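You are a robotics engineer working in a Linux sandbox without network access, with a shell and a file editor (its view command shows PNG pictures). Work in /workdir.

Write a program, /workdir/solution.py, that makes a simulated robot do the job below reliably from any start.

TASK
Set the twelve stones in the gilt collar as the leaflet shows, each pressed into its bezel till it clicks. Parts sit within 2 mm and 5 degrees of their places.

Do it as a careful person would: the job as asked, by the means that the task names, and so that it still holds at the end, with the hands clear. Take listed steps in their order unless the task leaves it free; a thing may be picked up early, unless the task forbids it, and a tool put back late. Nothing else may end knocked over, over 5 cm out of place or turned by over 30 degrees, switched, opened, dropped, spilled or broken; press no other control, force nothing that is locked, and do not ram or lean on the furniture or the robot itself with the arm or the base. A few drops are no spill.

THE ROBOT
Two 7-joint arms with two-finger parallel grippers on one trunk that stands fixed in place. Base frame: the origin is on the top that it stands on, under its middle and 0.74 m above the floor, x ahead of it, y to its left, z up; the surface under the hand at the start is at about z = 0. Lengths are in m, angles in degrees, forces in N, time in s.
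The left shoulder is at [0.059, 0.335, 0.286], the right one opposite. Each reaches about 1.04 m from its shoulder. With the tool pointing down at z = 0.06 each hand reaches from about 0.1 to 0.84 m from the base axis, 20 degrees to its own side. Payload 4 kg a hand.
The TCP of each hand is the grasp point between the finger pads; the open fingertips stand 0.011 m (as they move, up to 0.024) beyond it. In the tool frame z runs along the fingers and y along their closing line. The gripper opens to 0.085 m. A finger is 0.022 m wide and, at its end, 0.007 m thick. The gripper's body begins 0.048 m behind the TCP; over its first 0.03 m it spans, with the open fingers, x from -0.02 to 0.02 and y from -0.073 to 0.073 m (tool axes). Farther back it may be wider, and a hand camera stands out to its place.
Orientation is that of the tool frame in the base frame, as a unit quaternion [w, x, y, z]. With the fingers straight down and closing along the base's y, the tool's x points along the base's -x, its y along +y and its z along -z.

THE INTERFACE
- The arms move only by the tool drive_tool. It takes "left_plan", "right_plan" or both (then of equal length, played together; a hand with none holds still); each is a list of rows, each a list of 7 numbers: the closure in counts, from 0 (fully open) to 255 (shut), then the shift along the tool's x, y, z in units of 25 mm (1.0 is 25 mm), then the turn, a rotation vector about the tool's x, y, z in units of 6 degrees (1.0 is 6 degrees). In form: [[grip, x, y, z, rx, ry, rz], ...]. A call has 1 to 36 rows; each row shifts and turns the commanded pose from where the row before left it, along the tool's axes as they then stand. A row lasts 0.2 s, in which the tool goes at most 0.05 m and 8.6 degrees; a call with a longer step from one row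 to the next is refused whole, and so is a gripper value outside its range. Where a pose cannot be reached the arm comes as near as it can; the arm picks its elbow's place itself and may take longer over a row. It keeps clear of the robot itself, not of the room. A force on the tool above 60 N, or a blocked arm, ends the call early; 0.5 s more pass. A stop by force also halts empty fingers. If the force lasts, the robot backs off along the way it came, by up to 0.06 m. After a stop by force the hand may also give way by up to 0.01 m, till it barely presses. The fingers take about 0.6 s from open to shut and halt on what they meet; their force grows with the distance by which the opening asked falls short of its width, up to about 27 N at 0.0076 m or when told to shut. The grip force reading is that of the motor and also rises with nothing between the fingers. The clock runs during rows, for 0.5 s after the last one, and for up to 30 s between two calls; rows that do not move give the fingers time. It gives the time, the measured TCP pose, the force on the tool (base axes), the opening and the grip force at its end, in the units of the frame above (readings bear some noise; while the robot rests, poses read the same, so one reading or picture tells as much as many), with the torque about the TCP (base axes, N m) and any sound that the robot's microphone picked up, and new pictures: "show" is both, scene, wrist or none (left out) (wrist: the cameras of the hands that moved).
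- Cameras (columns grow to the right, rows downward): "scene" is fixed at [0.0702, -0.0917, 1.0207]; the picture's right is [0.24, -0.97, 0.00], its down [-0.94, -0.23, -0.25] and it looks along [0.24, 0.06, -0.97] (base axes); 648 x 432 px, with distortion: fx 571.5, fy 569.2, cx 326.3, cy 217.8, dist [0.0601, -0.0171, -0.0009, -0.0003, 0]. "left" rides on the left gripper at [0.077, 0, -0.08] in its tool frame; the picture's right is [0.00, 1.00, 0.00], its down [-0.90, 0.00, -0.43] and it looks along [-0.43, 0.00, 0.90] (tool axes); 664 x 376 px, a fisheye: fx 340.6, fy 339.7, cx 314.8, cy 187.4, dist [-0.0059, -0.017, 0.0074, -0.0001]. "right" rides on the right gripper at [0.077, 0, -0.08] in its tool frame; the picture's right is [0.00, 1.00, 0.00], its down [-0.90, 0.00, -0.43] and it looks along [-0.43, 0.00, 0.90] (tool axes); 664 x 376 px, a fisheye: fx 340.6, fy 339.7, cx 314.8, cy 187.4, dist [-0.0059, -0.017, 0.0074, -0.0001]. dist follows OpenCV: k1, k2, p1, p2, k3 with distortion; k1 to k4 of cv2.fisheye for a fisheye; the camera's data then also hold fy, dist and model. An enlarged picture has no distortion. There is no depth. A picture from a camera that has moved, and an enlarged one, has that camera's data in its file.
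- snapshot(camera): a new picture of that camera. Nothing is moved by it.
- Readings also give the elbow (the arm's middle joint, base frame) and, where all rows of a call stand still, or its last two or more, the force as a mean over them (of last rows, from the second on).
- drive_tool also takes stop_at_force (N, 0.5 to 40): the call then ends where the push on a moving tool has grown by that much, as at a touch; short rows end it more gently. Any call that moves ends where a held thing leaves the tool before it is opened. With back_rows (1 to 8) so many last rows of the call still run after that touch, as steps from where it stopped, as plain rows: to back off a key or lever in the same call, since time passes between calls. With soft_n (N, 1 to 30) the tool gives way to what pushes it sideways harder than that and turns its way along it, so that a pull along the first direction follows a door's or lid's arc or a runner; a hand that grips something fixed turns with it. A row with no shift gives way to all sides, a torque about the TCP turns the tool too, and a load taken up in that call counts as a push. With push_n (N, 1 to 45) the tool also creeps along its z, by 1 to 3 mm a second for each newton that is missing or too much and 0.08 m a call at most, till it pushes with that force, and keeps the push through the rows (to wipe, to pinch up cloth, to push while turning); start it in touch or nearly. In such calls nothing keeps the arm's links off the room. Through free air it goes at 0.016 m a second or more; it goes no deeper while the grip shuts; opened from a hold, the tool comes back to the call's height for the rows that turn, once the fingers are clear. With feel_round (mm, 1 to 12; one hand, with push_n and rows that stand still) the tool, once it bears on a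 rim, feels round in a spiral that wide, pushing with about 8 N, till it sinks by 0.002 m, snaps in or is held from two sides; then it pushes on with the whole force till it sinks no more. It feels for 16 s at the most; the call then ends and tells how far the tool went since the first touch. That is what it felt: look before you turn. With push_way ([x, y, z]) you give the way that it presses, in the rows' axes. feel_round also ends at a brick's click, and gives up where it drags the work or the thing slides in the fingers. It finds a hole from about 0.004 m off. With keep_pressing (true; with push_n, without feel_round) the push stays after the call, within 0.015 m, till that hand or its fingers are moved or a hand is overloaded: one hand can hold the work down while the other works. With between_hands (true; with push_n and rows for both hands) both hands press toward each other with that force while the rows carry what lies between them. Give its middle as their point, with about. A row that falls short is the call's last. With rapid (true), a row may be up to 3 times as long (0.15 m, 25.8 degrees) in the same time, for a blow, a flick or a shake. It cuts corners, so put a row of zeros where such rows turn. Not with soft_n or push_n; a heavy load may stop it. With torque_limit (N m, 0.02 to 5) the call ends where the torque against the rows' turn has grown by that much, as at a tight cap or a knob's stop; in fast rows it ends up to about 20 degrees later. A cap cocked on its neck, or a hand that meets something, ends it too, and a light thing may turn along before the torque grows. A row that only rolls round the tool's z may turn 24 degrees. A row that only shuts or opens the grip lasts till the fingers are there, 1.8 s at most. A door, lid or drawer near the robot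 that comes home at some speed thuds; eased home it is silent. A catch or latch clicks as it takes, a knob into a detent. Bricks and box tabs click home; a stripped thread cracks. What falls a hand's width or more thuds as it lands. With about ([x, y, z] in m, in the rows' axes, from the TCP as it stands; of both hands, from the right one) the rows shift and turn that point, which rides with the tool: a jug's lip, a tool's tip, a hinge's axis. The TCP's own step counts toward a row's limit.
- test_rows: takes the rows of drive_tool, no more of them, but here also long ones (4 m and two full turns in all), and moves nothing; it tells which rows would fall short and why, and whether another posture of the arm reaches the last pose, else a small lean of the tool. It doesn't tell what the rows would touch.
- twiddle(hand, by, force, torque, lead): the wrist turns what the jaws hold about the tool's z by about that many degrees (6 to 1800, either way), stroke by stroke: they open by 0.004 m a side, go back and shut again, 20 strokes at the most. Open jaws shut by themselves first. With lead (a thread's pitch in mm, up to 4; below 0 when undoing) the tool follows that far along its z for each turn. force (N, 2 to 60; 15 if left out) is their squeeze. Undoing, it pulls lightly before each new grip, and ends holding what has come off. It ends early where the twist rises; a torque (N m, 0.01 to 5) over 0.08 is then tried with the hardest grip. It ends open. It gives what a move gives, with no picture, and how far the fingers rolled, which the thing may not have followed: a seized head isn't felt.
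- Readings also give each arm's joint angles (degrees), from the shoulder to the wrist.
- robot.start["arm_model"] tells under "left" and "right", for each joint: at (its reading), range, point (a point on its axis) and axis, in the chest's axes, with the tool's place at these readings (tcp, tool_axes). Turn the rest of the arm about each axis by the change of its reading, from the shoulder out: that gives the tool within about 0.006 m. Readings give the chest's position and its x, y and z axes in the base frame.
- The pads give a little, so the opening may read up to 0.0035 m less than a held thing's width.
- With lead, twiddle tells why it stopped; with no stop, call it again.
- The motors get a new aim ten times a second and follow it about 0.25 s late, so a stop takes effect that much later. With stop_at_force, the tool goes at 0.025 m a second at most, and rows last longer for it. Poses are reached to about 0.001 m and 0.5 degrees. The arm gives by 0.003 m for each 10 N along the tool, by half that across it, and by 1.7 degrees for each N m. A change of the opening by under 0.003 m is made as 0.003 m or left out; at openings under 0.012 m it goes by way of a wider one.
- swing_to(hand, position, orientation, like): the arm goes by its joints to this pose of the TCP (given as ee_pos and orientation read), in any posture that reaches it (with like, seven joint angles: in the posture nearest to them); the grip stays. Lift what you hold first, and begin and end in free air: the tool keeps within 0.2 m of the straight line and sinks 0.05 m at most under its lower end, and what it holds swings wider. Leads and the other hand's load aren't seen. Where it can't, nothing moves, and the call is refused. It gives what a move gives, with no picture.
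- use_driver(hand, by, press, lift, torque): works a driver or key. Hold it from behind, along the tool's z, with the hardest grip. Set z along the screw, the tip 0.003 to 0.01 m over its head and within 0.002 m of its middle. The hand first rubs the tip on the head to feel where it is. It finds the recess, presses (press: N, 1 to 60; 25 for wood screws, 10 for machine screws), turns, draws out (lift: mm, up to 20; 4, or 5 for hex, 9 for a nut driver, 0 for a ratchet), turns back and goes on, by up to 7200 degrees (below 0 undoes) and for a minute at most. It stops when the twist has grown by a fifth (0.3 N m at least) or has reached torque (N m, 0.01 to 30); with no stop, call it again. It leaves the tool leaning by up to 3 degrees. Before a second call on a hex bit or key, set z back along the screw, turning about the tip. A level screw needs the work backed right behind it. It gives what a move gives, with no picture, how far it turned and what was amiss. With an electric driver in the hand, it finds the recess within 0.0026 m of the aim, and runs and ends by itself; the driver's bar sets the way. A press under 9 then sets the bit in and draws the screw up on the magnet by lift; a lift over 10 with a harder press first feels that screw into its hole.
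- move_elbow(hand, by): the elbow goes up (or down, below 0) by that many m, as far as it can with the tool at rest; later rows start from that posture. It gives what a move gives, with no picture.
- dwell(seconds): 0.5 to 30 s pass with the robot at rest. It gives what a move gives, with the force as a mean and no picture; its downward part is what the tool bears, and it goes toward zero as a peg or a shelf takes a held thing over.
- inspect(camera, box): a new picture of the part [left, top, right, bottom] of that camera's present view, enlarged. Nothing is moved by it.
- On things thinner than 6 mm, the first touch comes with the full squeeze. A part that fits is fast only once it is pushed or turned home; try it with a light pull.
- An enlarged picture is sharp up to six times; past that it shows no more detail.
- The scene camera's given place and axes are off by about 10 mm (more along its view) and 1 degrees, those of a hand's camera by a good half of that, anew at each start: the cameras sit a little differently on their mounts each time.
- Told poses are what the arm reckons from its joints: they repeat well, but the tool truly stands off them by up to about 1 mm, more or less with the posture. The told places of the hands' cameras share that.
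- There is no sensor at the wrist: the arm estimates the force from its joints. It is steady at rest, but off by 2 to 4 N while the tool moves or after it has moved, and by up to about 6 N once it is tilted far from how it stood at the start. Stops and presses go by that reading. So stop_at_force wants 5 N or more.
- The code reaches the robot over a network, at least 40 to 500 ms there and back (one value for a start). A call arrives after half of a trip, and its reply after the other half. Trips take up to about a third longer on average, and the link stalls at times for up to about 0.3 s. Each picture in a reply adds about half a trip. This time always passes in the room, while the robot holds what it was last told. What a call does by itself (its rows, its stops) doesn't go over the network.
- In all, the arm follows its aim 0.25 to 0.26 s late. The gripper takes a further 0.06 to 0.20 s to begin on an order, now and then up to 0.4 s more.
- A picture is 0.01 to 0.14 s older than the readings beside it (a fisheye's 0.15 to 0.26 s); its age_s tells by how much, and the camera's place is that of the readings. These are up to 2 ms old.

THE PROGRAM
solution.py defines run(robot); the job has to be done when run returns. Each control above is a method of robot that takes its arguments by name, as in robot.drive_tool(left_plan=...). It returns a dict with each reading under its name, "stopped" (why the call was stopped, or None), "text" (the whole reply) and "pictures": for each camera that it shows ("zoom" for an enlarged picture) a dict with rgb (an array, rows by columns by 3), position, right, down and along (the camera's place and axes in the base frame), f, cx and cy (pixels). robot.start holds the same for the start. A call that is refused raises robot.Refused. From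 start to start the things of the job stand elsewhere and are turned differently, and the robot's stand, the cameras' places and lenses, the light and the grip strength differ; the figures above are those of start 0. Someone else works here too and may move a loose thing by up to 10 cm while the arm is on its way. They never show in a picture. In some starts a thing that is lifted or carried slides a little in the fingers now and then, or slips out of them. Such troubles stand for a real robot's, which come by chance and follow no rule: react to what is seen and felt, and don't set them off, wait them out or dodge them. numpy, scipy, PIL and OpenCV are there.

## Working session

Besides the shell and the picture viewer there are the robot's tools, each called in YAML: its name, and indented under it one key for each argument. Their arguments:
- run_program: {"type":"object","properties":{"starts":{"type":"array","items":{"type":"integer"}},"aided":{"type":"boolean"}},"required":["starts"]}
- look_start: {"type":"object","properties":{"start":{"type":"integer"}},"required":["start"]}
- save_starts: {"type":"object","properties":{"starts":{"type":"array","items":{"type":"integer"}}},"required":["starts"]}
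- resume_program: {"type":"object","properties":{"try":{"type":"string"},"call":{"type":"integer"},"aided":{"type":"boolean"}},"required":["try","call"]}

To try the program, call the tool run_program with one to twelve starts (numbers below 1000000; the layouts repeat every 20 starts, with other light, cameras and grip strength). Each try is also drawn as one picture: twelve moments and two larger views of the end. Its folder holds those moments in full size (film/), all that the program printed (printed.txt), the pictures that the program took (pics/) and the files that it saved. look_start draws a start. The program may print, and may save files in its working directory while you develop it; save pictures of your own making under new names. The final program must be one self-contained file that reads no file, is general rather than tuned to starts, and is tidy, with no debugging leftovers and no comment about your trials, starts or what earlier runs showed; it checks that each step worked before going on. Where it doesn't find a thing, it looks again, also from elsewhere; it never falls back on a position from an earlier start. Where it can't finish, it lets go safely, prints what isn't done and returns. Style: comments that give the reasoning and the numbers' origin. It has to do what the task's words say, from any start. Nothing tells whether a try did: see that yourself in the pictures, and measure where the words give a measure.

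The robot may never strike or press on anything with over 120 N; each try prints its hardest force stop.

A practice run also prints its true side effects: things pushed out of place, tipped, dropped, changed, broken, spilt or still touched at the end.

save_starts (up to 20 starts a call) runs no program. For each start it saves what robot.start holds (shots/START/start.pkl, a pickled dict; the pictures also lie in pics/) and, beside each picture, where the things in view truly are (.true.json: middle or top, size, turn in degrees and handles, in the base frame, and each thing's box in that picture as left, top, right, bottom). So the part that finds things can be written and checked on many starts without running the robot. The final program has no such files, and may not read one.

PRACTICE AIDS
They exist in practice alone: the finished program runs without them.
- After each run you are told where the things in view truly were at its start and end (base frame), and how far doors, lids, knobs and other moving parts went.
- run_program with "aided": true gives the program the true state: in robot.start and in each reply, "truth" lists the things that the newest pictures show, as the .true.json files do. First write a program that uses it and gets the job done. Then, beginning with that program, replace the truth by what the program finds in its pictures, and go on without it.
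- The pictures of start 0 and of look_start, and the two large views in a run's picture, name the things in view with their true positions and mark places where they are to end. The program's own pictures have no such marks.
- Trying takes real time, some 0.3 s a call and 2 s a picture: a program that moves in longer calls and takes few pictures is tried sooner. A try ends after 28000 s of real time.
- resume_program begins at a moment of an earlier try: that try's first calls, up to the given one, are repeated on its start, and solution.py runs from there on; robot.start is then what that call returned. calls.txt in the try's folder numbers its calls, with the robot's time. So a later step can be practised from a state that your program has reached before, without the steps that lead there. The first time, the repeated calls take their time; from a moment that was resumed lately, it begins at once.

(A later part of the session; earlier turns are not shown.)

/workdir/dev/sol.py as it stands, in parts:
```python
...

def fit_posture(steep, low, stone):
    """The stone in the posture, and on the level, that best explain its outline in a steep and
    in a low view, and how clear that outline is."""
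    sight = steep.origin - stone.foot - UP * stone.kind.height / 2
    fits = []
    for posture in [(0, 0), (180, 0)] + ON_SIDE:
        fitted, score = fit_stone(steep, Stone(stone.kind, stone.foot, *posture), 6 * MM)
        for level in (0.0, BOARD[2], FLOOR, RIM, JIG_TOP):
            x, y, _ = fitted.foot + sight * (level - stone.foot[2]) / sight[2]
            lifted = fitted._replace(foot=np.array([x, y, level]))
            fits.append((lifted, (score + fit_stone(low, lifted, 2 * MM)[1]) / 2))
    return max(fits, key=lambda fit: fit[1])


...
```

run_program:
  starts: [52,53,55,56,57,58]
  aided: true

```text
start 52: the program ran to its end; ended at 956 s after 566 calls; force stops 0; side effects: none; picture: runs/018_start52/film.png
truly, at the start (base frame, m): teal stone middle [0.474, -0.272, 0.009], turned 125.0 degrees; red stone middle [0.192, -0.172, 0.009], turned -169.0 degrees; blue stone middle [0.215, 0.232, 0.008], turned -26.0 degrees; green stone middle [0.383, 0.314, 0.008], turned -45.0 degrees; red stone middle [0.35, -0.153, 0.009], turned 23.0 degrees; blue stone middle [0.233, -0.116, 0.008], turned -68.0 degrees; green stone middle [0.394, 0.24, 0.008], turned 120.0 degrees; white stone middle [0.454, 0.29, 0.007], turned -31.0 degrees; white stone middle [0.171, 0.339, 0.007], turned -119.0 degrees; white stone middle [0.254, -0.225, 0.007], turned 16.0 degrees; white stone middle [0.177, 0.083, 0.007], turned 12.0 degrees; white stone middle [0.27, 0.218, 0.007], turned -170.0 degrees; leaflet middle [0.588, 0.059, 0.133], turned -87.0 degrees; green bead stock jar middle [0.63, 0.42, 0.054], turned -94.0 degrees; gilt collar middle [0.333, 0.04, 0.019], turned -90.0 degrees; scrap tray middle [0.34, -0.44, 0.012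], turned -90.0 degrees
truly, at the end (base frame, m): teal stone middle [0.277, 0.04, 0.028], turned -131.0 degrees; red stone middle [0.285, 0.075, 0.028], turned -95.0 degrees; blue stone middle [0.304, 0.101, 0.027], turned -73.0 degrees; green stone middle [0.328, 0.115, 0.027], turned -135.0 degrees; red stone middle [0.284, 0.004, 0.028], turned -19.0 degrees; blue stone middle [0.303, -0.021, 0.027], turned -162.0 degrees; green stone middle [0.327, -0.036, 0.027], turned 164.0 degrees; white stone middle [0.248, 0.0, 0.026], turned -136.0 degrees; white stone middle [0.271, 0.113, 0.026], turned -104.0 degrees; white stone middle [0.27, -0.033, 0.026], turned 46.0 degrees; white stone middle [0.248, 0.08, 0.026], turned 40.0 degrees; white stone middle [0.239, 0.04, 0.026], turned 145.0 degrees; gilt collar middle [0.332, 0.04, 0.019], turned -90.0 degrees; leaflet middle [0.588, 0.059, 0.133], turned -87.0 degrees
Trying again: the right hand stopped on its way: the held thing left the tool.
Trying again: the teal stone is not between the fingers.
Trying again: the left hand stopped on its way: the held thing left the tool.
Trying again: the blue stone is not between the fingers.
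Trying again: the right hand stopped on its way: the held thing left the tool.
Trying again: the blue stone is not between the fingers.
Trying again: the left hand stopped on its way: the held thing left the tool.
Trying again: the white stone is not between the fingers.
Trying again: the right hand stopped on its way: the held thing left the tool.
Trying again: the white stone is not between the fingers.
Trying again: the right hand stopped on its way: the held thing left the tool.
Trying again: the white stone is not between the fingers.
All twelve stones are set.

start 53: the program ran to its end; ended at 879 s after 520 calls; force stops 0; side effects: none; picture: runs/018_start53/film.png
truly, at the start (base frame, m): teal stone middle [0.402, -0.358, 0.009], turned -86.0 degrees; red stone middle [0.417, -0.192, 0.009], turned 20.0 degrees; blue stone middle [0.496, 0.205, 0.008], turned 94.0 degrees; green stone middle [0.366, 0.263, 0.008], turned 149.0 degrees; red stone middle [0.476, -0.207, 0.009], turned 116.0 degrees; blue stone middle [0.408, -0.245, 0.008], turned -140.0 degrees; green stone middle [0.229, -0.002, 0.008], turned 99.0 degrees; white stone middle [0.405, 0.329, 0.007], turned 51.0 degrees; white stone middle [0.307, 0.244, 0.007], turned 19.0 degrees; white stone middle [0.136, -0.217, 0.007], turned 12.0 degrees; white stone middle [0.278, -0.213, 0.007], turned 39.0 degrees; white stone middle [0.233, 0.054, 0.007], turned 159.0 degrees; leaflet middle [0.634, -0.066, 0.133], turned -92.0 degrees; scrap tray middle [0.39, -0.49, 0.012], turned -90.0 degrees; brass finial middle [0.36, -0.69, 0.158], turned -90.0 degrees; silver fluted bead middle [0.36, -0.69, 0.141], turned -90.0 degrees
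truly, at the end (base frame, m): teal stone middle [0.329, -0.01, 0.028], turned 36.0 degrees; red stone middle [0.336, -0.045, 0.028], turned -25.0 degrees; blue stone middle [0.355, -0.07, 0.027], turned 110.0 degrees; green stone middle [0.379, -0.085, 0.027], turned 120.0 degrees; red stone middle [0.336, 0.026, 0.028], turned -44.0 degrees; blue stone middle [0.355, 0.051, 0.027], turned 17.0 degrees; green stone middle [0.378, 0.066, 0.027], turned 115.0 degrees; white stone middle [0.291, -0.01, 0.026], turned -24.0 degrees; white stone middle [0.3, -0.05, 0.026], turned 74.0 degrees; white stone middle [0.322, 0.063, 0.026], turned 164.0 degrees; white stone middle [0.299, 0.03, 0.026], turned 70.0 degrees; white stone middle [0.322, -0.083, 0.026], turned 115.0 degrees; gilt collar middle [0.384, -0.009, 0.019], turned -90.0 degrees; leaflet middle [0.634, -0.066, 0.133], turned -92.0 degrees; brass finial middle [0.36, -0.69, 0.158], turned -90.0 degrees; silver fluted bead middle [0.36, -0.69, 0.141], turned -90.0 degrees
Trying again: the right hand stopped on its way: the held thing left the tool.
Trying again: the teal stone is not between the fingers.
Trying again: the right hand stopped on its way: the held thing left the tool.
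Trying again: the red stone is not between the fingers.
Trying again: the right hand stopped on its way: the held thing left the tool.
Trying again: the blue stone is not between the fingers.
Trying again: the right hand stopped on its way: the held thing left the tool.
Trying again: the white stone is not between the fingers.
Trying again: the left hand stopped on its way: the held thing left the tool.
Trying again: the white stone is not between the fingers.
Trying again: the left hand stopped on its way: the held thing left the tool.
Trying again: the white stone is not between the fingers.
Trying again: the white stone is not between the fingers.
All twelve stones are set.

start 55: the program ran to its end; ended at 936 s after 521 calls; force stops 0; side effects: none; picture: runs/018_start55/film.png
truly, at the start (base frame, m): teal stone middle [0.365, -0.244, 0.009], turned 43.0 degrees; red stone middle [0.289, -0.294, 0.009], turned -120.0 degrees; blue stone middle [0.131, 0.025, 0.008], turned 31.0 degrees; green stone middle [0.174, 0.066, 0.008], turned 170.0 degrees; red stone middle [0.412, -0.314, 0.009], turned 107.0 degrees; blue stone middle [0.064, -0.067, 0.008], turned -74.0 degrees; green stone middle [0.321, 0.21, 0.008], turned 172.0 degrees; white stone middle [0.222, -0.206, 0.007], turned -171.0 degrees; white stone middle [0.162, -0.046, 0.007], turned 145.0 degrees; white stone middle [0.254, -0.408, 0.007], turned -99.0 degrees; white stone middle [0.111, -0.187, 0.007], turned -127.0 degrees; white stone middle [0.238, 0.095, 0.007], turned 57.0 degrees; leaflet middle [0.587, -0.107, 0.133], turned -88.0 degrees; green bead stock jar middle [0.63, 0.32, 0.054], turned -94.0 degrees; gilt collar middle [0.333, -0.06, 0.019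], turned -90.0 degrees; scrap tray middle [0.34, -0.54, 0.012], turned -90.0 degrees
truly, at the end (base frame, m): teal stone middle [0.278, -0.061, 0.028], turned 118.0 degrees; red stone middle [0.286, -0.025, 0.028], turned -44.0 degrees; blue stone middle [0.305, -0.122, 0.027], turned -118.0 degrees; green stone middle [0.329, -0.136, 0.027], turned 140.0 degrees; red stone middle [0.286, -0.096, 0.028], turned -163.0 degrees; blue stone middle [0.304, 0.0, 0.027], turned 28.0 degrees; green stone middle [0.328, 0.015, 0.027], turned -40.0 degrees; white stone middle [0.24, -0.061, 0.026], turned -81.0 degrees; white stone middle [0.272, -0.134, 0.026], turned 85.0 degrees; white stone middle [0.271, 0.012, 0.026], turned -84.0 degrees; white stone middle [0.249, -0.021, 0.026], turned -19.0 degrees; white stone middle [0.249, -0.101, 0.026], turned -11.0 degrees; gilt collar middle [0.334, -0.061, 0.019], turned -90.0 degrees; leaflet middle [0.587, -0.107, 0.133], turned -88.0 degrees; brass finial middle [0.31, -0.74, 0.158], turned -90.0 degrees; silver fluted bead middle [0.31, -0.74, 0.141], turned -90.0 degrees
Trying again: the left hand stopped on its way: the held thing left the tool.
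Trying again: the blue stone is not between the fingers.
Trying again: the left hand stopped on its way: the held thing left the tool.
Trying again: the green stone is not between the fingers.
Trying again: the right hand stopped on its way: the held thing left the tool.
Trying again: the white stone is not between the fingers.
Trying again: the white stone is no longer where it was.
Trying again: the white stone is no longer where it was.
Trying again: the left hand stopped on its way: the held thing left the tool.
Trying again: the white stone is not between the fingers.
All twelve stones are set.

start 56: the program ran to its end; ended at 1378 s after 703 calls; force stops 0; side effects: none; picture: runs/018_start56/film.png
truly, at the start (base frame, m): teal stone middle [0.143, -0.172, 0.009], turned -132.0 degrees; red stone middle [0.414, -0.197, 0.009], turned 169.0 degrees; blue stone middle [0.348, 0.264, 0.008], turned -120.0 degrees; green stone middle [0.215, 0.135, 0.008], turned 112.0 degrees; red stone middle [0.478, -0.336, 0.009], turned -69.0 degrees; blue stone middle [0.475, -0.223, 0.008], turned -52.0 degrees; green stone middle [0.339, 0.198, 0.008], turned -100.0 degrees; white stone middle [0.167, 0.272, 0.007], turned 92.0 degrees; white stone middle [0.476, 0.234, 0.007], turned -164.0 degrees; white stone middle [0.372, -0.28, 0.007], turned 59.0 degrees; white stone middle [0.358, -0.181, 0.007], turned 127.0 degrees; white stone middle [0.32, 0.346, 0.007], turned -145.0 degrees; leaflet middle [0.638, 0.019, 0.133], turned -90.0 degrees; gilt collar middle [0.383, -0.01, 0.019], turned -90.0 degrees; scrap tray middle [0.39, -0.49, 0.012], turned -90.0 degrees; green bead stock jar middle [0.68, 0.37, 0.054], turned -94.0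 degrees
truly, at the end (base frame, m): teal stone middle [0.328, -0.009, 0.028], turned -36.0 degrees; red stone middle [0.336, -0.044, 0.028], turned 114.0 degrees; blue stone middle [0.354, -0.07, 0.027], turned 165.0 degrees; green stone middle [0.379, 0.066, 0.027], turned 171.0 degrees; red stone middle [0.336, 0.026, 0.028], turned 32.0 degrees; blue stone middle [0.355, 0.052, 0.027], turned 83.0 degrees; green stone middle [0.378, -0.085, 0.027], turned -160.0 degrees; white stone middle [0.322, 0.064, 0.026], turned 62.0 degrees; white stone middle [0.29, -0.009, 0.026], turned 34.0 degrees; white stone middle [0.321, -0.082, 0.026], turned 118.0 degrees; white stone middle [0.299, -0.049, 0.026], turned 127.0 degrees; white stone middle [0.299, 0.031, 0.026], turned 102.0 degrees; gilt collar middle [0.384, -0.009, 0.019], turned -90.0 degrees; leaflet middle [0.638, 0.019, 0.133], turned -90.0 degrees
Trying again: the left hand stopped on its way: the held thing left the tool.
Trying again: the teal stone is not between the fingers.
Trying again: the left hand stopped on its way: the held thing left the tool.
Trying again: the red stone is not between the fingers.
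Trying again: the right hand stopped on its way: the held thing left the tool.
Trying again: the red stone is not between the fingers.
Trying again: the right hand stopped on its way: the held thing left the tool.
Trying again: the white stone is not between the fingers.
Trying again: the white stone is no longer where it was.
Trying again: the white stone is no longer where it was.
Trying again: the white stone is no longer where it was.
Trying again: the white stone is no longer where it was.
Trying again: the left hand stopped on its way: the held thing left the tool.
Trying again: the white stone is not between the fingers.
All twelve stones are set.

start 57: the program ran to its end; ended at 812 s after 421 calls; force stops 0; side effects: none; picture: runs/018_start57/film.png
truly, at the start (base frame, m): teal stone middle [0.26, -0.171, 0.009], turned 7.0 degrees; red stone middle [0.118, 0.2, 0.009], turned 9.0 degrees; blue stone middle [0.173, 0.224, 0.008], turned -26.0 degrees; green stone middle [0.277, 0.249, 0.008], turned 157.0 degrees; red stone middle [0.093, -0.108, 0.009], turned 76.0 degrees; blue stone middle [0.14, -0.134, 0.008], turned -31.0 degrees; green stone middle [0.271, 0.299, 0.008], turned 170.0 degrees; white stone middle [0.103, 0.245, 0.007], turned 160.0 degrees; white stone middle [0.249, 0.42, 0.007], turned 48.0 degrees; white stone middle [0.113, -0.238, 0.007], turned -105.0 degrees; white stone middle [0.119, -0.067, 0.007], turned -165.0 degrees; white stone middle [0.391, 0.219, 0.007], turned 48.0 degrees; leaflet middle [0.534, 0.034, 0.133], turned -89.0 degrees; gilt collar middle [0.283, 0.04, 0.019], turned -90.0 degrees; green bead stock jar middle [0.58, 0.42, 0.054], turned -94.0 degrees; scrap tray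 middle [0.29, -0.44, 0.012], turned -90.0 degrees
truly, at the end (base frame, m): teal stone middle [0.228, 0.04, 0.028], turned 22.0 degrees; red stone middle [0.235, 0.075, 0.028], turned 85.0 degrees; blue stone middle [0.255, -0.021, 0.027], turned -101.0 degrees; green stone middle [0.28, -0.035, 0.027], turned 128.0 degrees; red stone middle [0.236, 0.004, 0.028], turned 2.0 degrees; blue stone middle [0.254, 0.101, 0.027], turned 15.0 degrees; green stone middle [0.277, 0.116, 0.027], turned -130.0 degrees; white stone middle [0.19, 0.039, 0.026], turned 68.0 degrees; white stone middle [0.198, 0.079, 0.026], turned 93.0 degrees; white stone middle [0.206, 0.017, 0.026], turned -112.0 degrees; white stone middle [0.2, -0.001, 0.026], turned 134.0 degrees; white stone middle [0.223, -0.034, 0.026], turned 138.0 degrees; gilt collar middle [0.284, 0.041, 0.019], turned -89.0 degrees; brass finial middle [0.26, -0.64, 0.158], turned -90.0 degrees; leaflet middle [0.534, 0.034, 0.133], turned -89.0 degrees; silver fluted bead middle [0.26, -0.64, 0.141], turned -90.0 degrees
Trying again: the right hand stopped on its way: the held thing left the tool.
Trying again: the red stone is not between the fingers.
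Trying again: the right hand stopped on its way: the held thing left the tool.
Trying again: the white stone is not between the fingers.
Trying again: the left hand stopped on its way: the held thing left the tool.
Trying again: the white stone is not between the fingers.
Trying again: there is no room to grip the white stone.
Trying again: no white stone is seen where a hand can grip it.
Trying again: no white stone is seen where a hand can grip it.
Trying again: no white stone is seen where a hand can grip it.
Trying again: no white stone is seen where a hand can grip it.
Trying again: no white stone is seen where a hand can grip it.
Trying again: no white stone is seen where a hand can grip it.
Trying again: no white stone is seen where a hand can grip it.
Trying again: no white stone is seen where a hand can grip it.
Trying again: no white stone is seen where a hand can grip it.
Trying again: no white stone is seen where a hand can grip it.
Trying again: no white stone is seen where a hand can grip it.
Trying again: no white stone is seen where a hand can grip it.
Trying again: no white stone is seen where a hand can grip it.
Trying again: no white stone is seen where a hand can grip it.
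Trying again: no white stone is seen where a hand can grip it.
Trying again: no white stone is seen where a hand can grip it.
Stopped: a white stone could not be set.
Not set: white.

start 58: the program ran to its end; ended at 648 s after 395 calls; force stops 0; side effects: none; picture: runs/018_start58/film.png
truly, at the start (base frame, m): teal stone middle [0.364, -0.105, 0.009], turned -131.0 degrees; red stone middle [0.512, -0.233, 0.009], turned -42.0 degrees; blue stone middle [0.459, 0.309, 0.008], turned -53.0 degrees; green stone middle [0.142, 0.138, 0.008], turned -37.0 degrees; red stone middle [0.14, -0.032, 0.009], turned 127.0 degrees; blue stone middle [0.452, -0.185, 0.008], turned 17.0 degrees; green stone middle [0.212, 0.266, 0.008], turned 9.0 degrees; white stone middle [0.139, 0.298, 0.007], turned 130.0 degrees; white stone middle [0.164, 0.367, 0.007], turned 48.0 degrees; white stone middle [0.537, -0.175, 0.007], turned 146.0 degrees; white stone middle [0.438, -0.134, 0.007], turned -67.0 degrees; white stone middle [0.48, 0.261, 0.007], turned -6.0 degrees; leaflet middle [0.638, 0.11, 0.133], turned -87.0 degrees; gilt collar middle [0.383, 0.09, 0.019], turned -90.0 degrees; scrap tray middle [0.39, -0.39, 0.012], turned -90.0 degrees; green bead stock jar middle [0.68, 0.47, 0.054], turned -94.0 degrees
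truly, at the end (base frame, m): teal stone middle [0.327, 0.092, 0.028], turned -101.0 degrees; red stone middle [0.335, 0.127, 0.028], turned 92.0 degrees; blue stone middle [0.354, 0.152, 0.027], turned -23.0 degrees; green stone middle [0.376, 0.015, 0.027], turned -22.0 degrees; red stone middle [0.334, 0.056, 0.028], turned 37.0 degrees; blue stone middle [0.352, 0.03, 0.027], turned 108.0 degrees; green stone middle [0.378, 0.166, 0.027], turned -82.0 degrees; white stone middle [0.321, 0.165, 0.026], turned 100.0 degrees; white stone middle [0.298, 0.132, 0.026], turned 82.0 degrees; white stone middle [0.319, 0.019, 0.026], turned -140.0 degrees; white stone middle [0.297, 0.052, 0.026], turned -8.0 degrees; white stone middle [0.289, 0.092, 0.026], turned -126.0 degrees; gilt collar middle [0.382, 0.091, 0.019], turned -91.0 degrees; leaflet middle [0.638, 0.11, 0.133], turned -87.0 degrees
Trying again: the right hand stopped on its way: the held thing left the tool.
Trying again: the blue stone is not between the fingers.
Trying again: the right hand stopped on its way: the held thing left the tool.
Trying again: the white stone is not between the fingers.
All twelve stones are set.
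```

```bash
cd /workdir; for d in runs/018_start*; do echo "== $d"; grep -E "SLIP|fit_posture|> put_down|no longer|not clear|thud|no room|met some|lies on|did not" $d/log.txt | sed -E "s/   > //; s/fit_posture //; s/Trying again: //; s/np.float64//g" | cut -c1-130; done
```

```text
== runs/018_start52
SLIP [ 0.3112 -0.0473  0.0742]
('teal', [0, -123, 19], 0, 0, 0.69, 'TRUE', (27, [0.014, 0.047], [1.7, -2.3]))
put_down gripped 0 righting 0
66 120 put_down/put_down/move r 11 {'stop_at_force': 5} [ 0.403  -0.1402  0.0301] F [0.6, 0.9, -0.3] w 0.0296 26.2 q [46, 38, 23, 
('teal', [72, -174, 0], 0, 0, 0.78, 'TRUE', (0, [0.0, 0.018], [-0.2, 0.0]))
86 152 fill/insert/move r 11 {'stop_at_force': 6} [0.2787 0.0399 0.0486] F [2.3, 1.1, 0.4] w 0.03 26.7 q [78, 39, 27, 110, -28, 38
105 180 fill/insert/move r 10 {'stop_at_force': 6} [0.2857 0.0049 0.0493] F [-0.1, 2.0, -1.0] w 0.0248 27.3 q [85, 41, 42, 115, -4
142 241 fill/insert/move l 10 {'stop_at_force': 6} [0.2841 0.0726 0.0534] F [0.6, 2.2, -0.4] w 0.0248 26.7 q [50, 30, 2, 126, -3, 
SLIP [ 0.248  -0.0887  0.0747]
('blue', [-84, -204, 0], 0, 0, 0.88, 'TRUE', (0, [0.0, 0.016], [-0.1, -0.6]))
182 312 fill/insert/move l 10 {'stop_at_force': 6} [ 0.3029 -0.0201  0.0485] F [0.4, 0.4, 1.5] w 0.0208 27.0 q [40, 40, -22, 109, 
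SLIP [0.2861 0.1041 0.075 ]
('blue', [-83, 127, 16], 180, 0, 0.82, 'TRUE', (180, [0.016, 0.032], [-1.8, -1.3]))
put_down gripped -30 righting 150
234 410 put_down/put_down/move r 11 {'stop_at_force': 5} [0.1883 0.1762 0.023 ] F [-0.2, -3.2, -2.1] w 0.0212 27.0 q [47, 62, -1, 
('blue', [-159, 144, 0], 90, 150, 0.79, 'TRUE', (90, [-0.003, 0.024], [-2.4, 0.7]))
put_down gripped 0 righting 90
252 439 put_down/put_down/move r 11 {'stop_at_force': 5} [0.1844 0.1787 0.0229] F [1.5, -2.1, -0.7] w 0.0208 26.9 q [46, 62, -2, 9
('blue', [-153, 144, 0], 0, 0, 0.81, 'TRUE', (0, [0.0, 0.016], [-1.3, -0.3]))
272 470 fill/insert/move r 10 {'stop_at_force': 6} [0.3023 0.1005 0.0491] F [1.8, 1.6, 1.1] w 0.0208 26.9 q [87, 49, 44, 97, -42, 
292 501 fill/insert/move r 11 {'stop_at_force': 6} [ 0.3277 -0.0359  0.0495] F [-0.4, 0.1, 0.5] w 0.018 26.6 q [59, 35, 16, 115, -
315 542 fill/insert/move l 10 {'stop_at_force': 6} [0.3273 0.1158 0.0489] F [0.7, 0.7, -1.8] w 0.018 26.8 q [28, 32, -14, 125, 18,
335 572 fill/insert/move l 10 {'stop_at_force': 6} [ 0.2695 -0.0344  0.0487] F [1.9, 1.5, 0.0] w 0.0148 26.7 q [56, 37, -6, 111, 7
354 603 fill/insert/move l 10 {'stop_at_force': 6} [ 0.2479 -0.0004  0.049 ] F [1.6, 0.6, 0.7] w 0.0148 26.3 q [46, 36, -20, 118, 
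SLIP [0.2175 0.0512 0.0743]
395 673 fill/insert/move r 11 {'stop_at_force': 6} [0.2393 0.0395 0.0494] F [0.5, 0.2, 0.3] w 0.0148 27.0 q [70, 36, 8, 113, -9, 3
('white', [-143, 59, 0], 180, 0, 0.54, 'TRUE', (180, [0.0, 0.014], [-1.5, 0.5]))
put_down gripped -20 righting 160
('white', [-187, 96, 0], 90, 190, 0.58, 'TRUE', (90, [-0.001, 0.016], [-1.8, -0.1]))
put_down gripped -30 righting 60
433 735 put_down/put_down/move r 11 {'stop_at_force': 5} [0.1611 0.1353 0.023 ] F [-1.2, 0.1, 0.3] w 0.0152 26.6 q [30, 92, -73, 6
('white', [-189, 91, 0], 0, 0, 0.62, 'TRUE', (0, [0.0, 0.014], [-0.9, -0.3]))
SLIP [0.245  0.0841 0.0744]
('white', [-119, 58, 16], 0, 0, 0.81, 'TRUE', (0, [0.016, 0.03], [-1.3, 0.4]))
put_down gripped 0 righting 0
477 812 put_down/put_down/move r 11 {'stop_at_force': 5} [0.1649 0.1003 0.0276] F [0.5, 1.6, 1.0] w 0.0148 26.5 q [44, 55, -52, 10
('white', [-169, 60, 0], 0, 0, 0.67, 'TRUE', (0, [0.0, 0.014], [-1.5, 0.3]))
497 841 fill/insert/move r 11 {'stop_at_force': 6} [0.2492 0.0798 0.049 ] F [0.5, -2.4, 0.4] w 0.0148 26.8 q [32, 54, -55, 103, 55
put_down gripped -10 righting -10
515 872 put_down/put_down/move r 11 {'stop_at_force': 5} [0.2267 0.2761 0.0288] F [0.6, 0.6, -0.8] w 0.0148 26.7 q [67, 55, -7, 73
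('white', [-110, 240, 0], 0, 0, 0.77, 'TRUE', (0, [0.0, 0.014], [-0.6, 1.1]))
SLIP [0.2576 0.1552 0.0757]
('white', [-89, 155, 0], 0, 0, 0.75, 'TRUE', (0, [0.0, 0.014], [-0.6, 1.1]))
555 935 fill/insert/move r 10 {'stop_at_force': 6} [0.272  0.1123 0.0495] F [0.7, 0.0, 1.3] w 0.0148 26.6 q [66, 42, 2, 97, -3, 41
== runs/018_start53
SLIP [ 0.3153 -0.0536  0.0742]
('teal', [-83, -88, 16], 180, 0, 0.62, 'TRUE', (169, [0.013, 0.038], [2.1, -0.0]))
put_down gripped -40 righting 140
68 143 put_down/put_down/move r 11 {'stop_at_force': 5} [ 0.212  -0.0777  0.024 ] F [-0.2, -0.3, 3.3] w 0.0312 38.4 q [5, 64, -30,
('teal', [-185, -62, 0], 90, 180, 0.7, 'TRUE', (90, [-0.004, 0.034], [-3.5, -0.3]))
put_down gripped -10 righting 80
86 175 put_down/put_down/move r 11 {'stop_at_force': 5} [ 0.2096 -0.0701  0.0229] F [0.0, -0.6, 3.1] w 0.0301 38.4 q [11, 68, -36,
('teal', [-182, -61, 0], 0, 0, 0.75, 'TRUE', (0, [0.0, 0.018], [0.2, -0.6]))
106 207 fill/insert/move r 10 {'stop_at_force': 6} [ 0.3272 -0.01    0.0486] F [0.6, -1.2, 3.0] w 0.0296 38.7 q [60, 37, 14, 112, 
126 238 fill/insert/move r 10 {'stop_at_force': 6} [ 0.3344 -0.0449  0.0489] F [-1.1, -1.7, 0.7] w 0.0248 38.9 q [72, 39, 38, 117,
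SLIP [ 0.4244 -0.1349  0.0747]
('red', [56, -148, 0], 0, 0, 0.78, 'TRUE', (0, [0.0, 0.017], [0.7, -0.9]))
166 303 fill/insert/move r 11 {'stop_at_force': 6} [0.3332 0.0267 0.0488] F [-1.6, 0.1, 1.1] w 0.0248 39.2 q [47, 40, -8, 105, 9, 
185 333 fill/insert/move r 10 {'stop_at_force': 6} [ 0.3532 -0.0719  0.0494] F [-0.9, -1.3, 0.6] w 0.0208 39.2 q [31, 35, -14, 116
SLIP [0.3734 0.0051 0.0744]
('blue', [1, -35, 24], 0, 0, 0.87, 'TRUE', (0, [0.024, 0.04], [0.4, -0.7]))
put_down gripped 0 righting 0
222 391 put_down/put_down/move r 11 {'stop_at_force': 5} [ 0.3948 -0.189   0.0286] F [1.1, -2.3, 0.2] w 0.0208 38.9 q [15, 36, -10
('blue', [11, -179, 0], 0, 0, 0.84, 'TRUE', (0, [0.0, 0.016], [0.4, -0.4]))
242 420 fill/insert/move r 10 {'stop_at_force': 6} [0.353  0.0499 0.0492] F [0.9, -1.4, 1.8] w 0.0208 38.9 q [30, 48, -36, 98, 37,
262 451 fill/insert/move r 11 {'stop_at_force': 6} [ 0.3779 -0.0856  0.049 ] F [-1.0, -2.8, 0.2] w 0.0179 39.3 q [24, 37, -20, 114
281 479 fill/insert/move r 10 {'stop_at_force': 6} [0.3775 0.0657 0.0487] F [-0.4, -3.9, 1.6] w 0.0179 38.7 q [30, 50, -36, 92, 36
SLIP [0.3152 0.1201 0.0749]
('white', [-67, 177, 0], 90, 60, 0.74, 'TRUE', (90, [-0.002, 0.017], [0.3, 0.9]))
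put_down gripped 0 righting 90
319 545 put_down/put_down/move r 11 {'stop_at_force': 5} [0.32   0.1806 0.0232] F [-1.5, -1.6, -1.9] w 0.0147 39.1 q [65, 57, 0, 1
336 571 fill/insert/move r 11 {'stop_at_force': 6} [ 0.32   -0.083   0.0498] F [0.9, -0.3, 1.9] w 0.0147 38.8 q [75, 38, 44, 124, 
('white', [-58, 195, 0], 0, 0, 0.77, 'TRUE', (0, [0.0, 0.014], [-0.3, 0.5]))
359 611 fill/insert/move r 10 {'stop_at_force': 6} [ 0.2995 -0.0491  0.0492] F [-0.6, 1.1, 0.6] w 0.0147 39.0 q [44, 33, -8, 120, 
SLIP [ 0.2611 -0.0383  0.0753]
412 706 fill/insert/move l 11 {'stop_at_force': 6} [ 0.2906 -0.0106  0.0495] F [3.0, -2.4, 1.6] w 0.0147 39.0 q [65, 36, 14, 113, 
431 734 fill/insert/move l 10 {'stop_at_force': 6} [0.2995 0.0291 0.049 ] F [2.8, 0.7, 2.2] w 0.0147 39.2 q [65, 35, 19, 118, -22,
('white', [-148, -55, 0], 0, 0, 0.61, 'TRUE', (0, [0.0, 0.014], [1.6, 0.7]))
SLIP [ 0.2746 -0.0045  0.0752]
('white', [-163, -25, 0], 90, 0, 0.65, 'TRUE', (90, [-0.002, 0.017], [2.7, -0.3]))
('white', [-228, -44, 0], 90, 10, 0.64, 'TRUE', (90, [-0.003, 0.018], [2.3, 0.6]))
put_down gripped -30 righting 60
489 828 put_down/put_down/move l 11 {'stop_at_force': 5} [ 0.1878 -0.0375  0.023 ] F [3.7, -0.5, 1.1] w 0.0152 38.5 q [90, 78, 39,
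('white', [-202, -5, 0], 0, 0, 0.65, 'TRUE', (0, [0.0, 0.014], [0.5, -0.3]))
509 859 fill/insert/move l 10 {'stop_at_force': 6} [0.3209 0.0635 0.0494] F [3.0, -0.7, 0.0] w 0.0147 39.1 q [55, 33, 13, 120, -14
== runs/018_start55
48 94 fill/insert/move r 10 {'stop_at_force': 6} [ 0.2753 -0.0604  0.049 ] F [0.0, -0.3, 1.9] w 0.03 38.8 q [51, 31, 0, 125, 1, 24
68 125 fill/insert/move r 10 {'stop_at_force': 6} [ 0.2839 -0.0964  0.0495] F [-0.7, 0.9, 3.6] w 0.0248 38.5 q [30, 32, -22, 128, 
104 189 fill/insert/move l 10 {'stop_at_force': 6} [ 0.2855 -0.0251  0.0487] F [0.5, 0.6, 2.1] w 0.0248 38.8 q [68, 37, 16, 111, -
124 223 fill/insert/move l 10 {'stop_at_force': 6} [ 0.3041 -0.1275  0.0493] F [-2.0, -0.8, 1.2] w 0.0208 38.8 q [48, 48, -23, 90,
put_down gripped -10 righting -10
142 252 put_down/put_down/move l 11 {'stop_at_force': 5} [ 0.1357 -0.1249  0.0282] F [-1.7, 0.3, 1.0] w 0.0208 38.1 q [69, 48, -16
SLIP [ 0.2134 -0.0646  0.0748]
('blue', [-147, -25, 0], 0, 0, 0.66, 'TRUE', (0, [0.0, 0.016], [0.3, -1.0]))
179 307 fill/insert/move l 10 {'stop_at_force': 6} [ 0.3031 -0.0002  0.0487] F [-0.9, 0.5, 1.3] w 0.0208 39.1 q [60, 36, 10, 113, 
SLIP [ 0.3158 -0.1286  0.0741]
218 371 fill/insert/move l 10 {'stop_at_force': 6} [ 0.3284 -0.1364  0.0487] F [-1.6, 0.7, 1.4] w 0.0175 38.8 q [56, 47, -7, 86, 7
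('green', [186, -341, 0], 90, 200, 0.65, 'TRUE', (90, [-0.004, 0.022], [-2.1, -3.3]))
put_down gripped -30 righting 60
243 427 put_down/put_down/move r 11 {'stop_at_force': 5} [ 0.3987 -0.3253  0.0224] F [0.8, 1.6, 2.7] w 0.0179 38.6 q [-8, 68, 45, 
('green', [64, -247, 0], 0, 0, 0.73, 'TRUE', (0, [0.0, 0.015], [-0.2, -1.6]))
263 458 fill/insert/move r 10 {'stop_at_force': 6} [0.3261 0.0151 0.0487] F [0.2, 0.3, 2.1] w 0.0179 38.8 q [83, 46, 48, 109, 133,
SLIP [ 0.2741 -0.1016  0.0751]
('white', [-113, -51, 16], 180, 0, 0.7, 'TRUE', (180, [0.016, 0.03], [-0.3, -0.3]))
put_down gripped -40 righting 140
301 531 put_down/put_down/move r 11 {'stop_at_force': 5} [ 0.3642 -0.2603  0.0223] F [1.7, 1.7, 0.4] w 0.0152 38.8 q [10, 67, 37, 
318 557 fill/insert/move r 10 {'stop_at_force': 6} [ 0.2692 -0.1351  0.0495] F [0.5, 0.6, 3.6] w 0.0148 38.9 q [91, 47, 73, 137, 1
('white', [18, -190, 0], 90, 130, 0.69, 'TRUE', (90, [-0.002, 0.017], [-1.4, 1.5]))
put_down gripped 0 righting 90
339 599 put_down/put_down/move r 11 {'stop_at_force': 5} [ 0.3475 -0.2625  0.0227] F [2.8, 1.5, 1.0] w 0.0148 38.6 q [-12, 60, 24,
('white', [14, -194, 0], 0, 0, 0.76, 'TRUE', (0, [0.0, 0.014], [-0.7, -1.1]))
359 636 fill/insert/move r 10 {'stop_at_force': 6} [ 0.2511 -0.1007  0.0482] F [1.7, -0.9, 2.0] w 0.0148 38.8 q [99, 52, 77, 135, 
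the white stone is no longer where it was.
392 707 fill/insert/move l 10 {'stop_at_force': 6} [ 0.2414 -0.0611  0.0492] F [-0.6, 0.0, 1.8] w 0.0148 38.7 q [74, 38, 14, 109, 
the white stone is no longer where it was.
('white', [-176, -188, 0], 0, 0, 0.7, 'TRUE', (0, [0.0, 0.014], [0.2, -1.2]))
SLIP [ 0.2484 -0.0235  0.0754]
('white', [-114, 69, 15], 180, 0, 0.66, 'TRUE', (180, [0.016, 0.03], [0.1, -1.0]))
put_down gripped -40 righting 140
437 786 put_down/put_down/move l 11 {'stop_at_force': 5} [0.2778 0.1357 0.023 ] F [-0.2, 0.3, 1.7] w 0.0148 38.3 q [41, 71, 51, 10
('white', [-100, 175, 0], 90, 30, 0.77, 'TRUE', (90, [-0.003, 0.018], [2.7, 0.7]))
put_down gripped -40 righting 50
455 823 put_down/put_down/move l 11 {'stop_at_force': 5} [0.2801 0.1212 0.0239] F [-1.0, -0.7, 2.8] w 0.0148 38.8 q [0, 69, -42, 9
('white', [-73, 186, 0], 0, 0, 0.77, 'TRUE', (0, [0.0, 0.014], [-0.0, -0.5]))
475 857 fill/insert/move l 10 {'stop_at_force': 6} [ 0.2498 -0.0209  0.0488] F [-1.4, -0.3, 1.0] w 0.0148 39.1 q [40, 39, -30, 114
put_down gripped 10 righting 10
('white', [-79, -300, 0], 0, 0, 0.76, 'TRUE', (0, [0.0, 0.014], [-1.0, -0.3]))
512 918 fill/insert/move l 10 {'stop_at_force': 6} [0.2734 0.0184 0.0491] F [-0.5, 0.4, 0.2] w 0.0148 38.9 q [66, 34, 14, 120, -16
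== runs/018_start56
SLIP [ 0.2664 -0.0594  0.0742]
('teal', [-165, -69, 0], 0, 0, 0.72, 'TRUE', (0, [0.0, 0.018], [0.3, 0.5]))
103 220 fill/insert/move l 11 {'stop_at_force': 6} [ 0.3289 -0.01    0.0485] F [1.4, 2.4, 1.4] w 0.03 32.1 q [50, 38, -2, 108, 2, 
SLIP [ 0.3789 -0.1254  0.0746]
('red', [9, -148, 0], 0, 0, 0.59, 'TRUE', (0, [0.0, 0.017], [0.1, 0.1]))
143 289 fill/insert/move l 10 {'stop_at_force': 6} [ 0.3336 -0.0481  0.0486] F [2.9, 1.6, 1.6] w 0.0248 31.6 q [61, 41, 11, 102, -
SLIP [ 0.3646 -0.009   0.0753]
('red', [-9, -42, 24], 0, 0, 0.76, 'TRUE', (0, [0.024, 0.041], [-0.3, -0.1]))
put_down gripped 0 righting 0
185 375 put_down/put_down/move r 11 {'stop_at_force': 5} [ 0.4249 -0.1906  0.0286] F [1.3, 0.2, -0.4] w 0.0248 31.3 q [20, 37, -2,
('red', [40, -181, 0], 0, 0, 0.84, 'TRUE', (0, [0.0, 0.017], [0.4, -0.2]))
205 408 fill/insert/move r 10 {'stop_at_force': 6} [0.3351 0.026  0.0484] F [0.6, -0.2, -0.1] w 0.0248 32.3 q [40, 41, -18, 104, 1
224 441 fill/insert/move r 10 {'stop_at_force': 6} [ 0.3537 -0.0701  0.0491] F [1.7, 0.7, 0.3] w 0.0208 31.2 q [46, 34, 6, 116, -8
243 474 fill/insert/move r 10 {'stop_at_force': 6} [0.3538 0.0508 0.0503] F [1.5, 0.6, 0.3] w 0.0208 31.6 q [42, 43, -15, 98, 16, 
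263 509 fill/insert/move r 10 {'stop_at_force': 6} [ 0.3777 -0.0842  0.0486] F [2.3, 0.5, 0.9] w 0.0181 31.9 q [40, 35, 4, 114, -4
282 541 fill/insert/move r 11 {'stop_at_force': 6} [0.3782 0.0668 0.0495] F [1.2, -0.3, -0.6] w 0.0181 32.1 q [45, 45, -10, 92, 10
SLIP [ 0.333  -0.0761  0.0739]
('white', [38, 18, 24], 0, 0, 0.86, 'TRUE', (0, [0.024, 0.038], [-2.0, 0.4]))
put_down gripped 0 righting 0
319 611 put_down/put_down/move r 11 {'stop_at_force': 5} [0.3949 0.1696 0.0295] F [2.1, -1.3, 0.4] w 0.0147 31.9 q [40, 61, -34, 7
336 641 fill/insert/move r 10 {'stop_at_force': 6} [ 0.3237 -0.0821  0.0491] F [1.4, -1.0, 1.1] w 0.0147 31.7 q [10, 43, -48, 120,
355 672 fill/insert/move r 11 {'stop_at_force': 6} [ 0.3006 -0.0487  0.0489] F [1.5, 0.6, 0.8] w 0.0147 31.7 q [17, 44, -48, 119, 
('white', [10, 181, 0], 180, 0, 0.76, 'TRUE', (0, [0.0, 0.014], [-1.0, 0.2]))
put_down gripped -40 righting 140
('white', [20, 218, 0], 180, 0, 0.77, 'TRUE', (0, [0.0, 0.014], [-0.5, -0.5]))
put_down gripped -40 righting 140
393 754 put_down/put_down/move r 11 {'stop_at_force': 5} [0.3657 0.192  0.0236] F [0.6, 0.7, -0.3] w 0.0147 31.8 q [76, 60, -10, 1
('white', [-10, 203, 0], 180, 0, 0.78, 'TRUE', (180, [0.0, 0.014], [-1.3, 0.9]))
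put_down gripped -40 righting 140
411 791 put_down/put_down/move r 11 {'stop_at_force': 5} [0.3833 0.1798 0.0237] F [0.8, 1.2, -0.2] w 0.0147 31.8 q [19, 74, -31, 6
('white', [-22, 212, 0], 180, 0, 0.78, 'TRUE', (180, [0.0, 0.014], [-1.2, 0.2]))
put_down gripped -40 righting 140
429 828 put_down/put_down/move r 11 {'stop_at_force': 5} [0.3372 0.1924 0.0234] F [1.8, 0.2, -0.1] w 0.0147 31.8 q [83, 60, -4, 10
the white stone is no longer where it was.
('white', [5, 212, 0], 90, 210, 0.75, 'TRUE', (90, [-0.001, 0.016], [-3.0, -0.7]))
put_down gripped -30 righting 60
451 874 put_down/put_down/move r 11 {'stop_at_force': 5} [0.3697 0.1864 0.0237] F [0.8, 0.6, -0.7] w 0.0147 31.6 q [59, 62, -25, 1
the white stone is no longer where it was.
('white', [-6, 198, 0], 90, 220, 0.79, 'TRUE', (90, [-0.002, 0.017], [-3.4, -0.3]))
put_down gripped -30 righting 60
473 917 put_down/put_down/move r 11 {'stop_at_force': 5} [0.3812 0.1784 0.0238] F [0.5, 1.6, 0.3] w 0.0151 32.4 q [14, 74, -37, 75
the white stone is no longer where it was.
('white', [5, 185, 0], 180, 0, 0.77, 'TRUE', (180, [0.0, 0.014], [-0.6, 0.5]))
put_down gripped -40 righting 140
498 966 put_down/put_down/move r 11 {'stop_at_force': 5} [0.3395 0.1856 0.0235] F [2.1, 0.3, 0.8] w 0.0147 31.8 q [76, 58, -7, 116
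the white stone is no longer where it was.
('white', [1, 218, 0], 90, 220, 0.78, 'TRUE', (90, [-0.003, 0.018], [-1.6, -0.9]))
put_down gripped -30 righting 60
525 1028 put_down/put_down/move l 11 {'stop_at_force': 5} [0.4041 0.2261 0.023 ] F [1.6, 4.2, 1.7] w 0.0147 31.9 q [-51, 78, -55, 
('white', [16, 227, 0], 90, 80, 0.78, 'TRUE', (90, [-0.003, 0.018], [-0.6, 1.7]))
put_down gripped -30 righting 60
543 1066 put_down/put_down/move l 11 {'stop_at_force': 5} [0.3764 0.2084 0.023 ] F [2.0, 0.3, 5.3] w 0.0147 31.6 q [99, 70, 49, 12
('white', [2, 228, 0], 0, 0, 0.77, 'TRUE', (0, [0.0, 0.014], [-0.4, 0.2]))
563 1103 fill/insert/move l 10 {'stop_at_force': 6} [ 0.2914 -0.0088  0.0492] F [3.8, 2.0, 1.9] w 0.0147 32.1 q [62, 36, 9, 113, -
put_down gripped -10 righting -10
582 1138 put_down/put_down/move l 11 {'stop_at_force': 5} [0.3396 0.2902 0.0282] F [2.2, 1.7, 0.6] w 0.0147 31.3 q [11, 34, 6, 128
('white', [-49, 300, 0], 0, 0, 0.79, 'TRUE', (0, [0.0, 0.014], [-0.3, -0.2]))
SLIP [0.2961 0.0691 0.0749]
('white', [-77, 130, 16], 0, 0, 0.78, 'TRUE', (0, [0.016, 0.03], [-1.3, -0.2]))
put_down gripped 0 righting 0
629 1234 put_down/put_down/move l 11 {'stop_at_force': 5} [0.3349 0.1685 0.0286] F [4.2, 1.2, 2.1] w 0.0147 31.4 q [33, 33, 3, 131
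('white', [-48, 179, 0], 0, 0, 0.76, 'TRUE', (0, [0.0, 0.014], [-0.7, 0.2]))
649 1268 fill/insert/move l 10 {'stop_at_force': 6} [0.2998 0.0312 0.0489] F [1.4, 1.4, 2.7] w 0.0147 32.1 q [44, 34, -10, 118, 12
put_down gripped -10 righting -10
672 1321 put_down/put_down/move r 11 {'stop_at_force': 5} [0.187  0.2255 0.0291] F [1.3, -0.4, 0.1] w 0.0147 31.1 q [69, 50, -5, 8
('white', [-200, 239, 0], 0, 0, 0.7, 'TRUE', (0, [0.0, 0.014], [0.2, 0.0]))
692 1354 fill/insert/move r 10 {'stop_at_force': 6} [0.3221 0.0651 0.0492] F [1.4, -0.4, 0.1] w 0.0147 31.7 q [60, 41, 6, 100, -6,
== runs/018_start57
64 131 fill/insert/move l 10 {'stop_at_force': 6} [0.2281 0.0396 0.0491] F [-0.8, -1.5, 1.3] w 0.0296 22.0 q [40, 34, -26, 126, 32
84 165 fill/insert/move l 10 {'stop_at_force': 6} [0.2362 0.0034 0.0481] F [-1.1, -1.5, 0.7] w 0.0249 21.9 q [30, 43, -45, 119, 50
SLIP [0.1385 0.1704 0.0744]
('red', [-164, 154, 0], 0, 0, 0.79, 'TRUE', (0, [0.0, 0.017], [0.5, 1.2]))
127 248 fill/insert/move r 10 {'stop_at_force': 6} [0.2337 0.0742 0.0487] F [0.0, 0.5, 0.6] w 0.0249 21.9 q [46, 43, -30, 106, 32,
146 280 fill/insert/move r 10 {'stop_at_force': 6} [ 0.2541 -0.0204  0.0486] F [0.1, -0.7, 2.0] w 0.0207 21.7 q [55, 33, -4, 121, 
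170 332 fill/insert/move l 10 {'stop_at_force': 6} [0.2537 0.1016 0.0489] F [0.4, -1.8, 0.0] w 0.0207 22.1 q [37, 30, -16, 133, 23
195 386 fill/insert/move r 10 {'stop_at_force': 6} [ 0.2787 -0.0353  0.0491] F [-0.2, -0.8, 1.3] w 0.0181 22.4 q [56, 33, 3, 121, 
215 420 fill/insert/move r 10 {'stop_at_force': 6} [0.2774 0.1155 0.0487] F [0.6, 0.1, 1.1] w 0.0181 22.1 q [58, 44, -9, 95, 9, 42
235 454 fill/insert/move r 10 {'stop_at_force': 6} [ 0.2231 -0.0353  0.0493] F [-0.7, -1.1, 1.2] w 0.0148 21.7 q [40, 34, -28, 126
254 487 fill/insert/move r 10 {'stop_at_force': 6} [0.2015 0.0002 0.0494] F [0.0, -0.6, 1.8] w 0.0148 22.1 q [62, 32, -6, 122, 7, 
put_down gripped -10 righting -10
272 520 put_down/put_down/move r 11 {'stop_at_force': 5} [0.1167 0.1876 0.0281] F [0.0, -0.5, 1.2] w 0.0148 21.5 q [77, 47, -1, 92
SLIP [0.1296 0.1597 0.0751]
('white', [-145, 92, 0], 90, 140, 0.58, 'TRUE', (90, [-0.002, 0.017], [-1.4, 2.1]))
put_down gripped -10 righting 80
307 582 put_down/put_down/move r 11 {'stop_at_force': 5} [0.1026 0.1253 0.0255] F [-0.1, 0.7, 2.3] w 0.0148 21.5 q [20, 88, -70, 9
('white', [-188, 87, 0], 0, 0, 0.65, 'TRUE', (0, [0.0, 0.014], [0.0, 0.1]))
327 617 fill/insert/move r 11 {'stop_at_force': 6} [0.1904 0.0389 0.0496] F [-0.3, -0.3, 1.2] w 0.0148 21.8 q [35, 48, -54, 115, 5
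put_down gripped 20 righting 20
346 652 put_down/put_down/move r 11 {'stop_at_force': 5} [0.261  0.3376 0.0295] F [0.4, -2.1, 1.6] w 0.0148 22.0 q [61, 59, -24, 7
('white', [-20, 301, 0], 0, 0, 0.76, 'TRUE', (0, [0.0, 0.014], [0.7, 0.8]))
366 689 fill/insert/move r 10 {'stop_at_force': 6} [0.1979 0.0784 0.0484] F [0.3, -0.6, 0.7] w 0.0148 22.1 q [64, 38, -10, 109, 11
put_down gripped -10 righting -10
388 737 put_down/put_down/move l 11 {'stop_at_force': 5} [ 0.1421 -0.1958  0.0283] F [0.1, -1.8, -0.3] w 0.0148 21.6 q [64, 48, -2
('white', [-140, -240, 0], 0, 0, 0.78, 'TRUE', (0, [0.0, 0.014], [-0.5, 0.9]))
SLIP [0.2164 0.0586 0.0764]
('white', [-76, -24, 19], 0, 0, 0.71, 'TRUE', (0, [0.019, 0.033], [-1.7, 1.6]))
there is no room to grip the white stone.
== runs/018_start58
48 87 fill/insert/move r 11 {'stop_at_force': 6} [0.328  0.0913 0.0484] F [-0.1, -0.4, 1.7] w 0.03 37.1 q [65, 44, 12, 95, -12, 43
68 115 fill/insert/move r 11 {'stop_at_force': 6} [0.3361 0.0547 0.0484] F [-0.7, -0.8, 0.6] w 0.0247 37.7 q [77, 45, 36, 101, -35
87 145 fill/insert/move r 10 {'stop_at_force': 6} [0.3368 0.128  0.0483] F [-2.7, 0.1, 0.9] w 0.0247 37.6 q [61, 47, 4, 87, -4, 46
SLIP [ 0.381  -0.0156  0.0741]
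('blue', [12, -154, 0], 0, 0, 0.81, 'TRUE', (0, [0.0, 0.016], [1.7, 1.3]))
127 207 fill/insert/move r 11 {'stop_at_force': 6} [0.3543 0.03   0.0496] F [-0.4, -0.1, 1.4] w 0.0209 37.7 q [45, 41, -9, 102, 9,
163 268 fill/insert/move l 10 {'stop_at_force': 6} [0.3561 0.1513 0.0496] F [-0.9, 3.6, 1.2] w 0.0209 36.5 q [46, 32, 20, 126, -24
189 321 fill/insert/move r 10 {'stop_at_force': 6} [0.3783 0.0131 0.0488] F [-0.7, -0.1, 1.7] w 0.0175 37.7 q [18, 51, -47, 100, 4
209 350 fill/insert/move r 10 {'stop_at_force': 6} [0.3781 0.1649 0.0482] F [-0.9, 0.2, 1.1] w 0.018 38.0 q [48, 54, -19, 73, 18, 
229 382 fill/insert/move r 11 {'stop_at_force': 6} [0.3205 0.0167 0.0509] F [0.2, -1.2, 1.0] w 0.0149 37.6 q [29, 44, -37, 107, 38
248 410 fill/insert/move r 10 {'stop_at_force': 6} [0.298  0.0513 0.0492] F [-0.3, 0.8, 0.2] w 0.0149 37.5 q [27, 51, -50, 104, 50
271 454 fill/insert/move l 10 {'stop_at_force': 6} [0.2893 0.0908 0.0486] F [-0.2, 1.6, 0.6] w 0.0149 37.4 q [33, 32, -17, 127, 22
put_down gripped -10 righting -10
294 501 put_down/put_down/move r 11 {'stop_at_force': 5} [0.2144 0.3252 0.0282] F [-0.3, 0.1, 0.7] w 0.0149 37.8 q [76, 59, 5, 64,
SLIP [0.29   0.1325 0.0759]
('white', [-109, 59, 16], 0, 0, 0.72, 'TRUE', (0, [0.016, 0.03], [-0.1, -0.7]))
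put_down gripped 0 righting 0
329 554 put_down/put_down/move r 11 {'stop_at_force': 5} [0.2143 0.1502 0.028 ] F [0.0, -1.1, 0.0] w 0.0149 37.8 q [71, 46, -2, 94
('white', [-170, 59, 0], 0, 0, 0.64, 'TRUE', (0, [0.0, 0.014], [0.1, 2.8]))
349 580 fill/insert/move r 10 {'stop_at_force': 6} [0.3004 0.1318 0.0487] F [-0.6, -0.1, 0.6] w 0.0149 37.3 q [60, 46, -5, 90, 5, 
put_down gripped -20 righting -20
366 604 put_down/put_down/move r 11 {'stop_at_force': 5} [0.1851 0.2372 0.0298] F [0.2, -0.8, 1.5] w 0.0149 37.6 q [65, 48, -7, 93
('white', [-201, 149, 0], 0, 0, 0.64, 'TRUE', (0, [0.0, 0.014], [1.4, 1.2]))
386 630 fill/insert/move r 10 {'stop_at_force': 6} [0.3215 0.1657 0.0492] F [0.2, -0.8, 0.2] w 0.0149 38.1 q [67, 49, 8, 81, -8, 5
```

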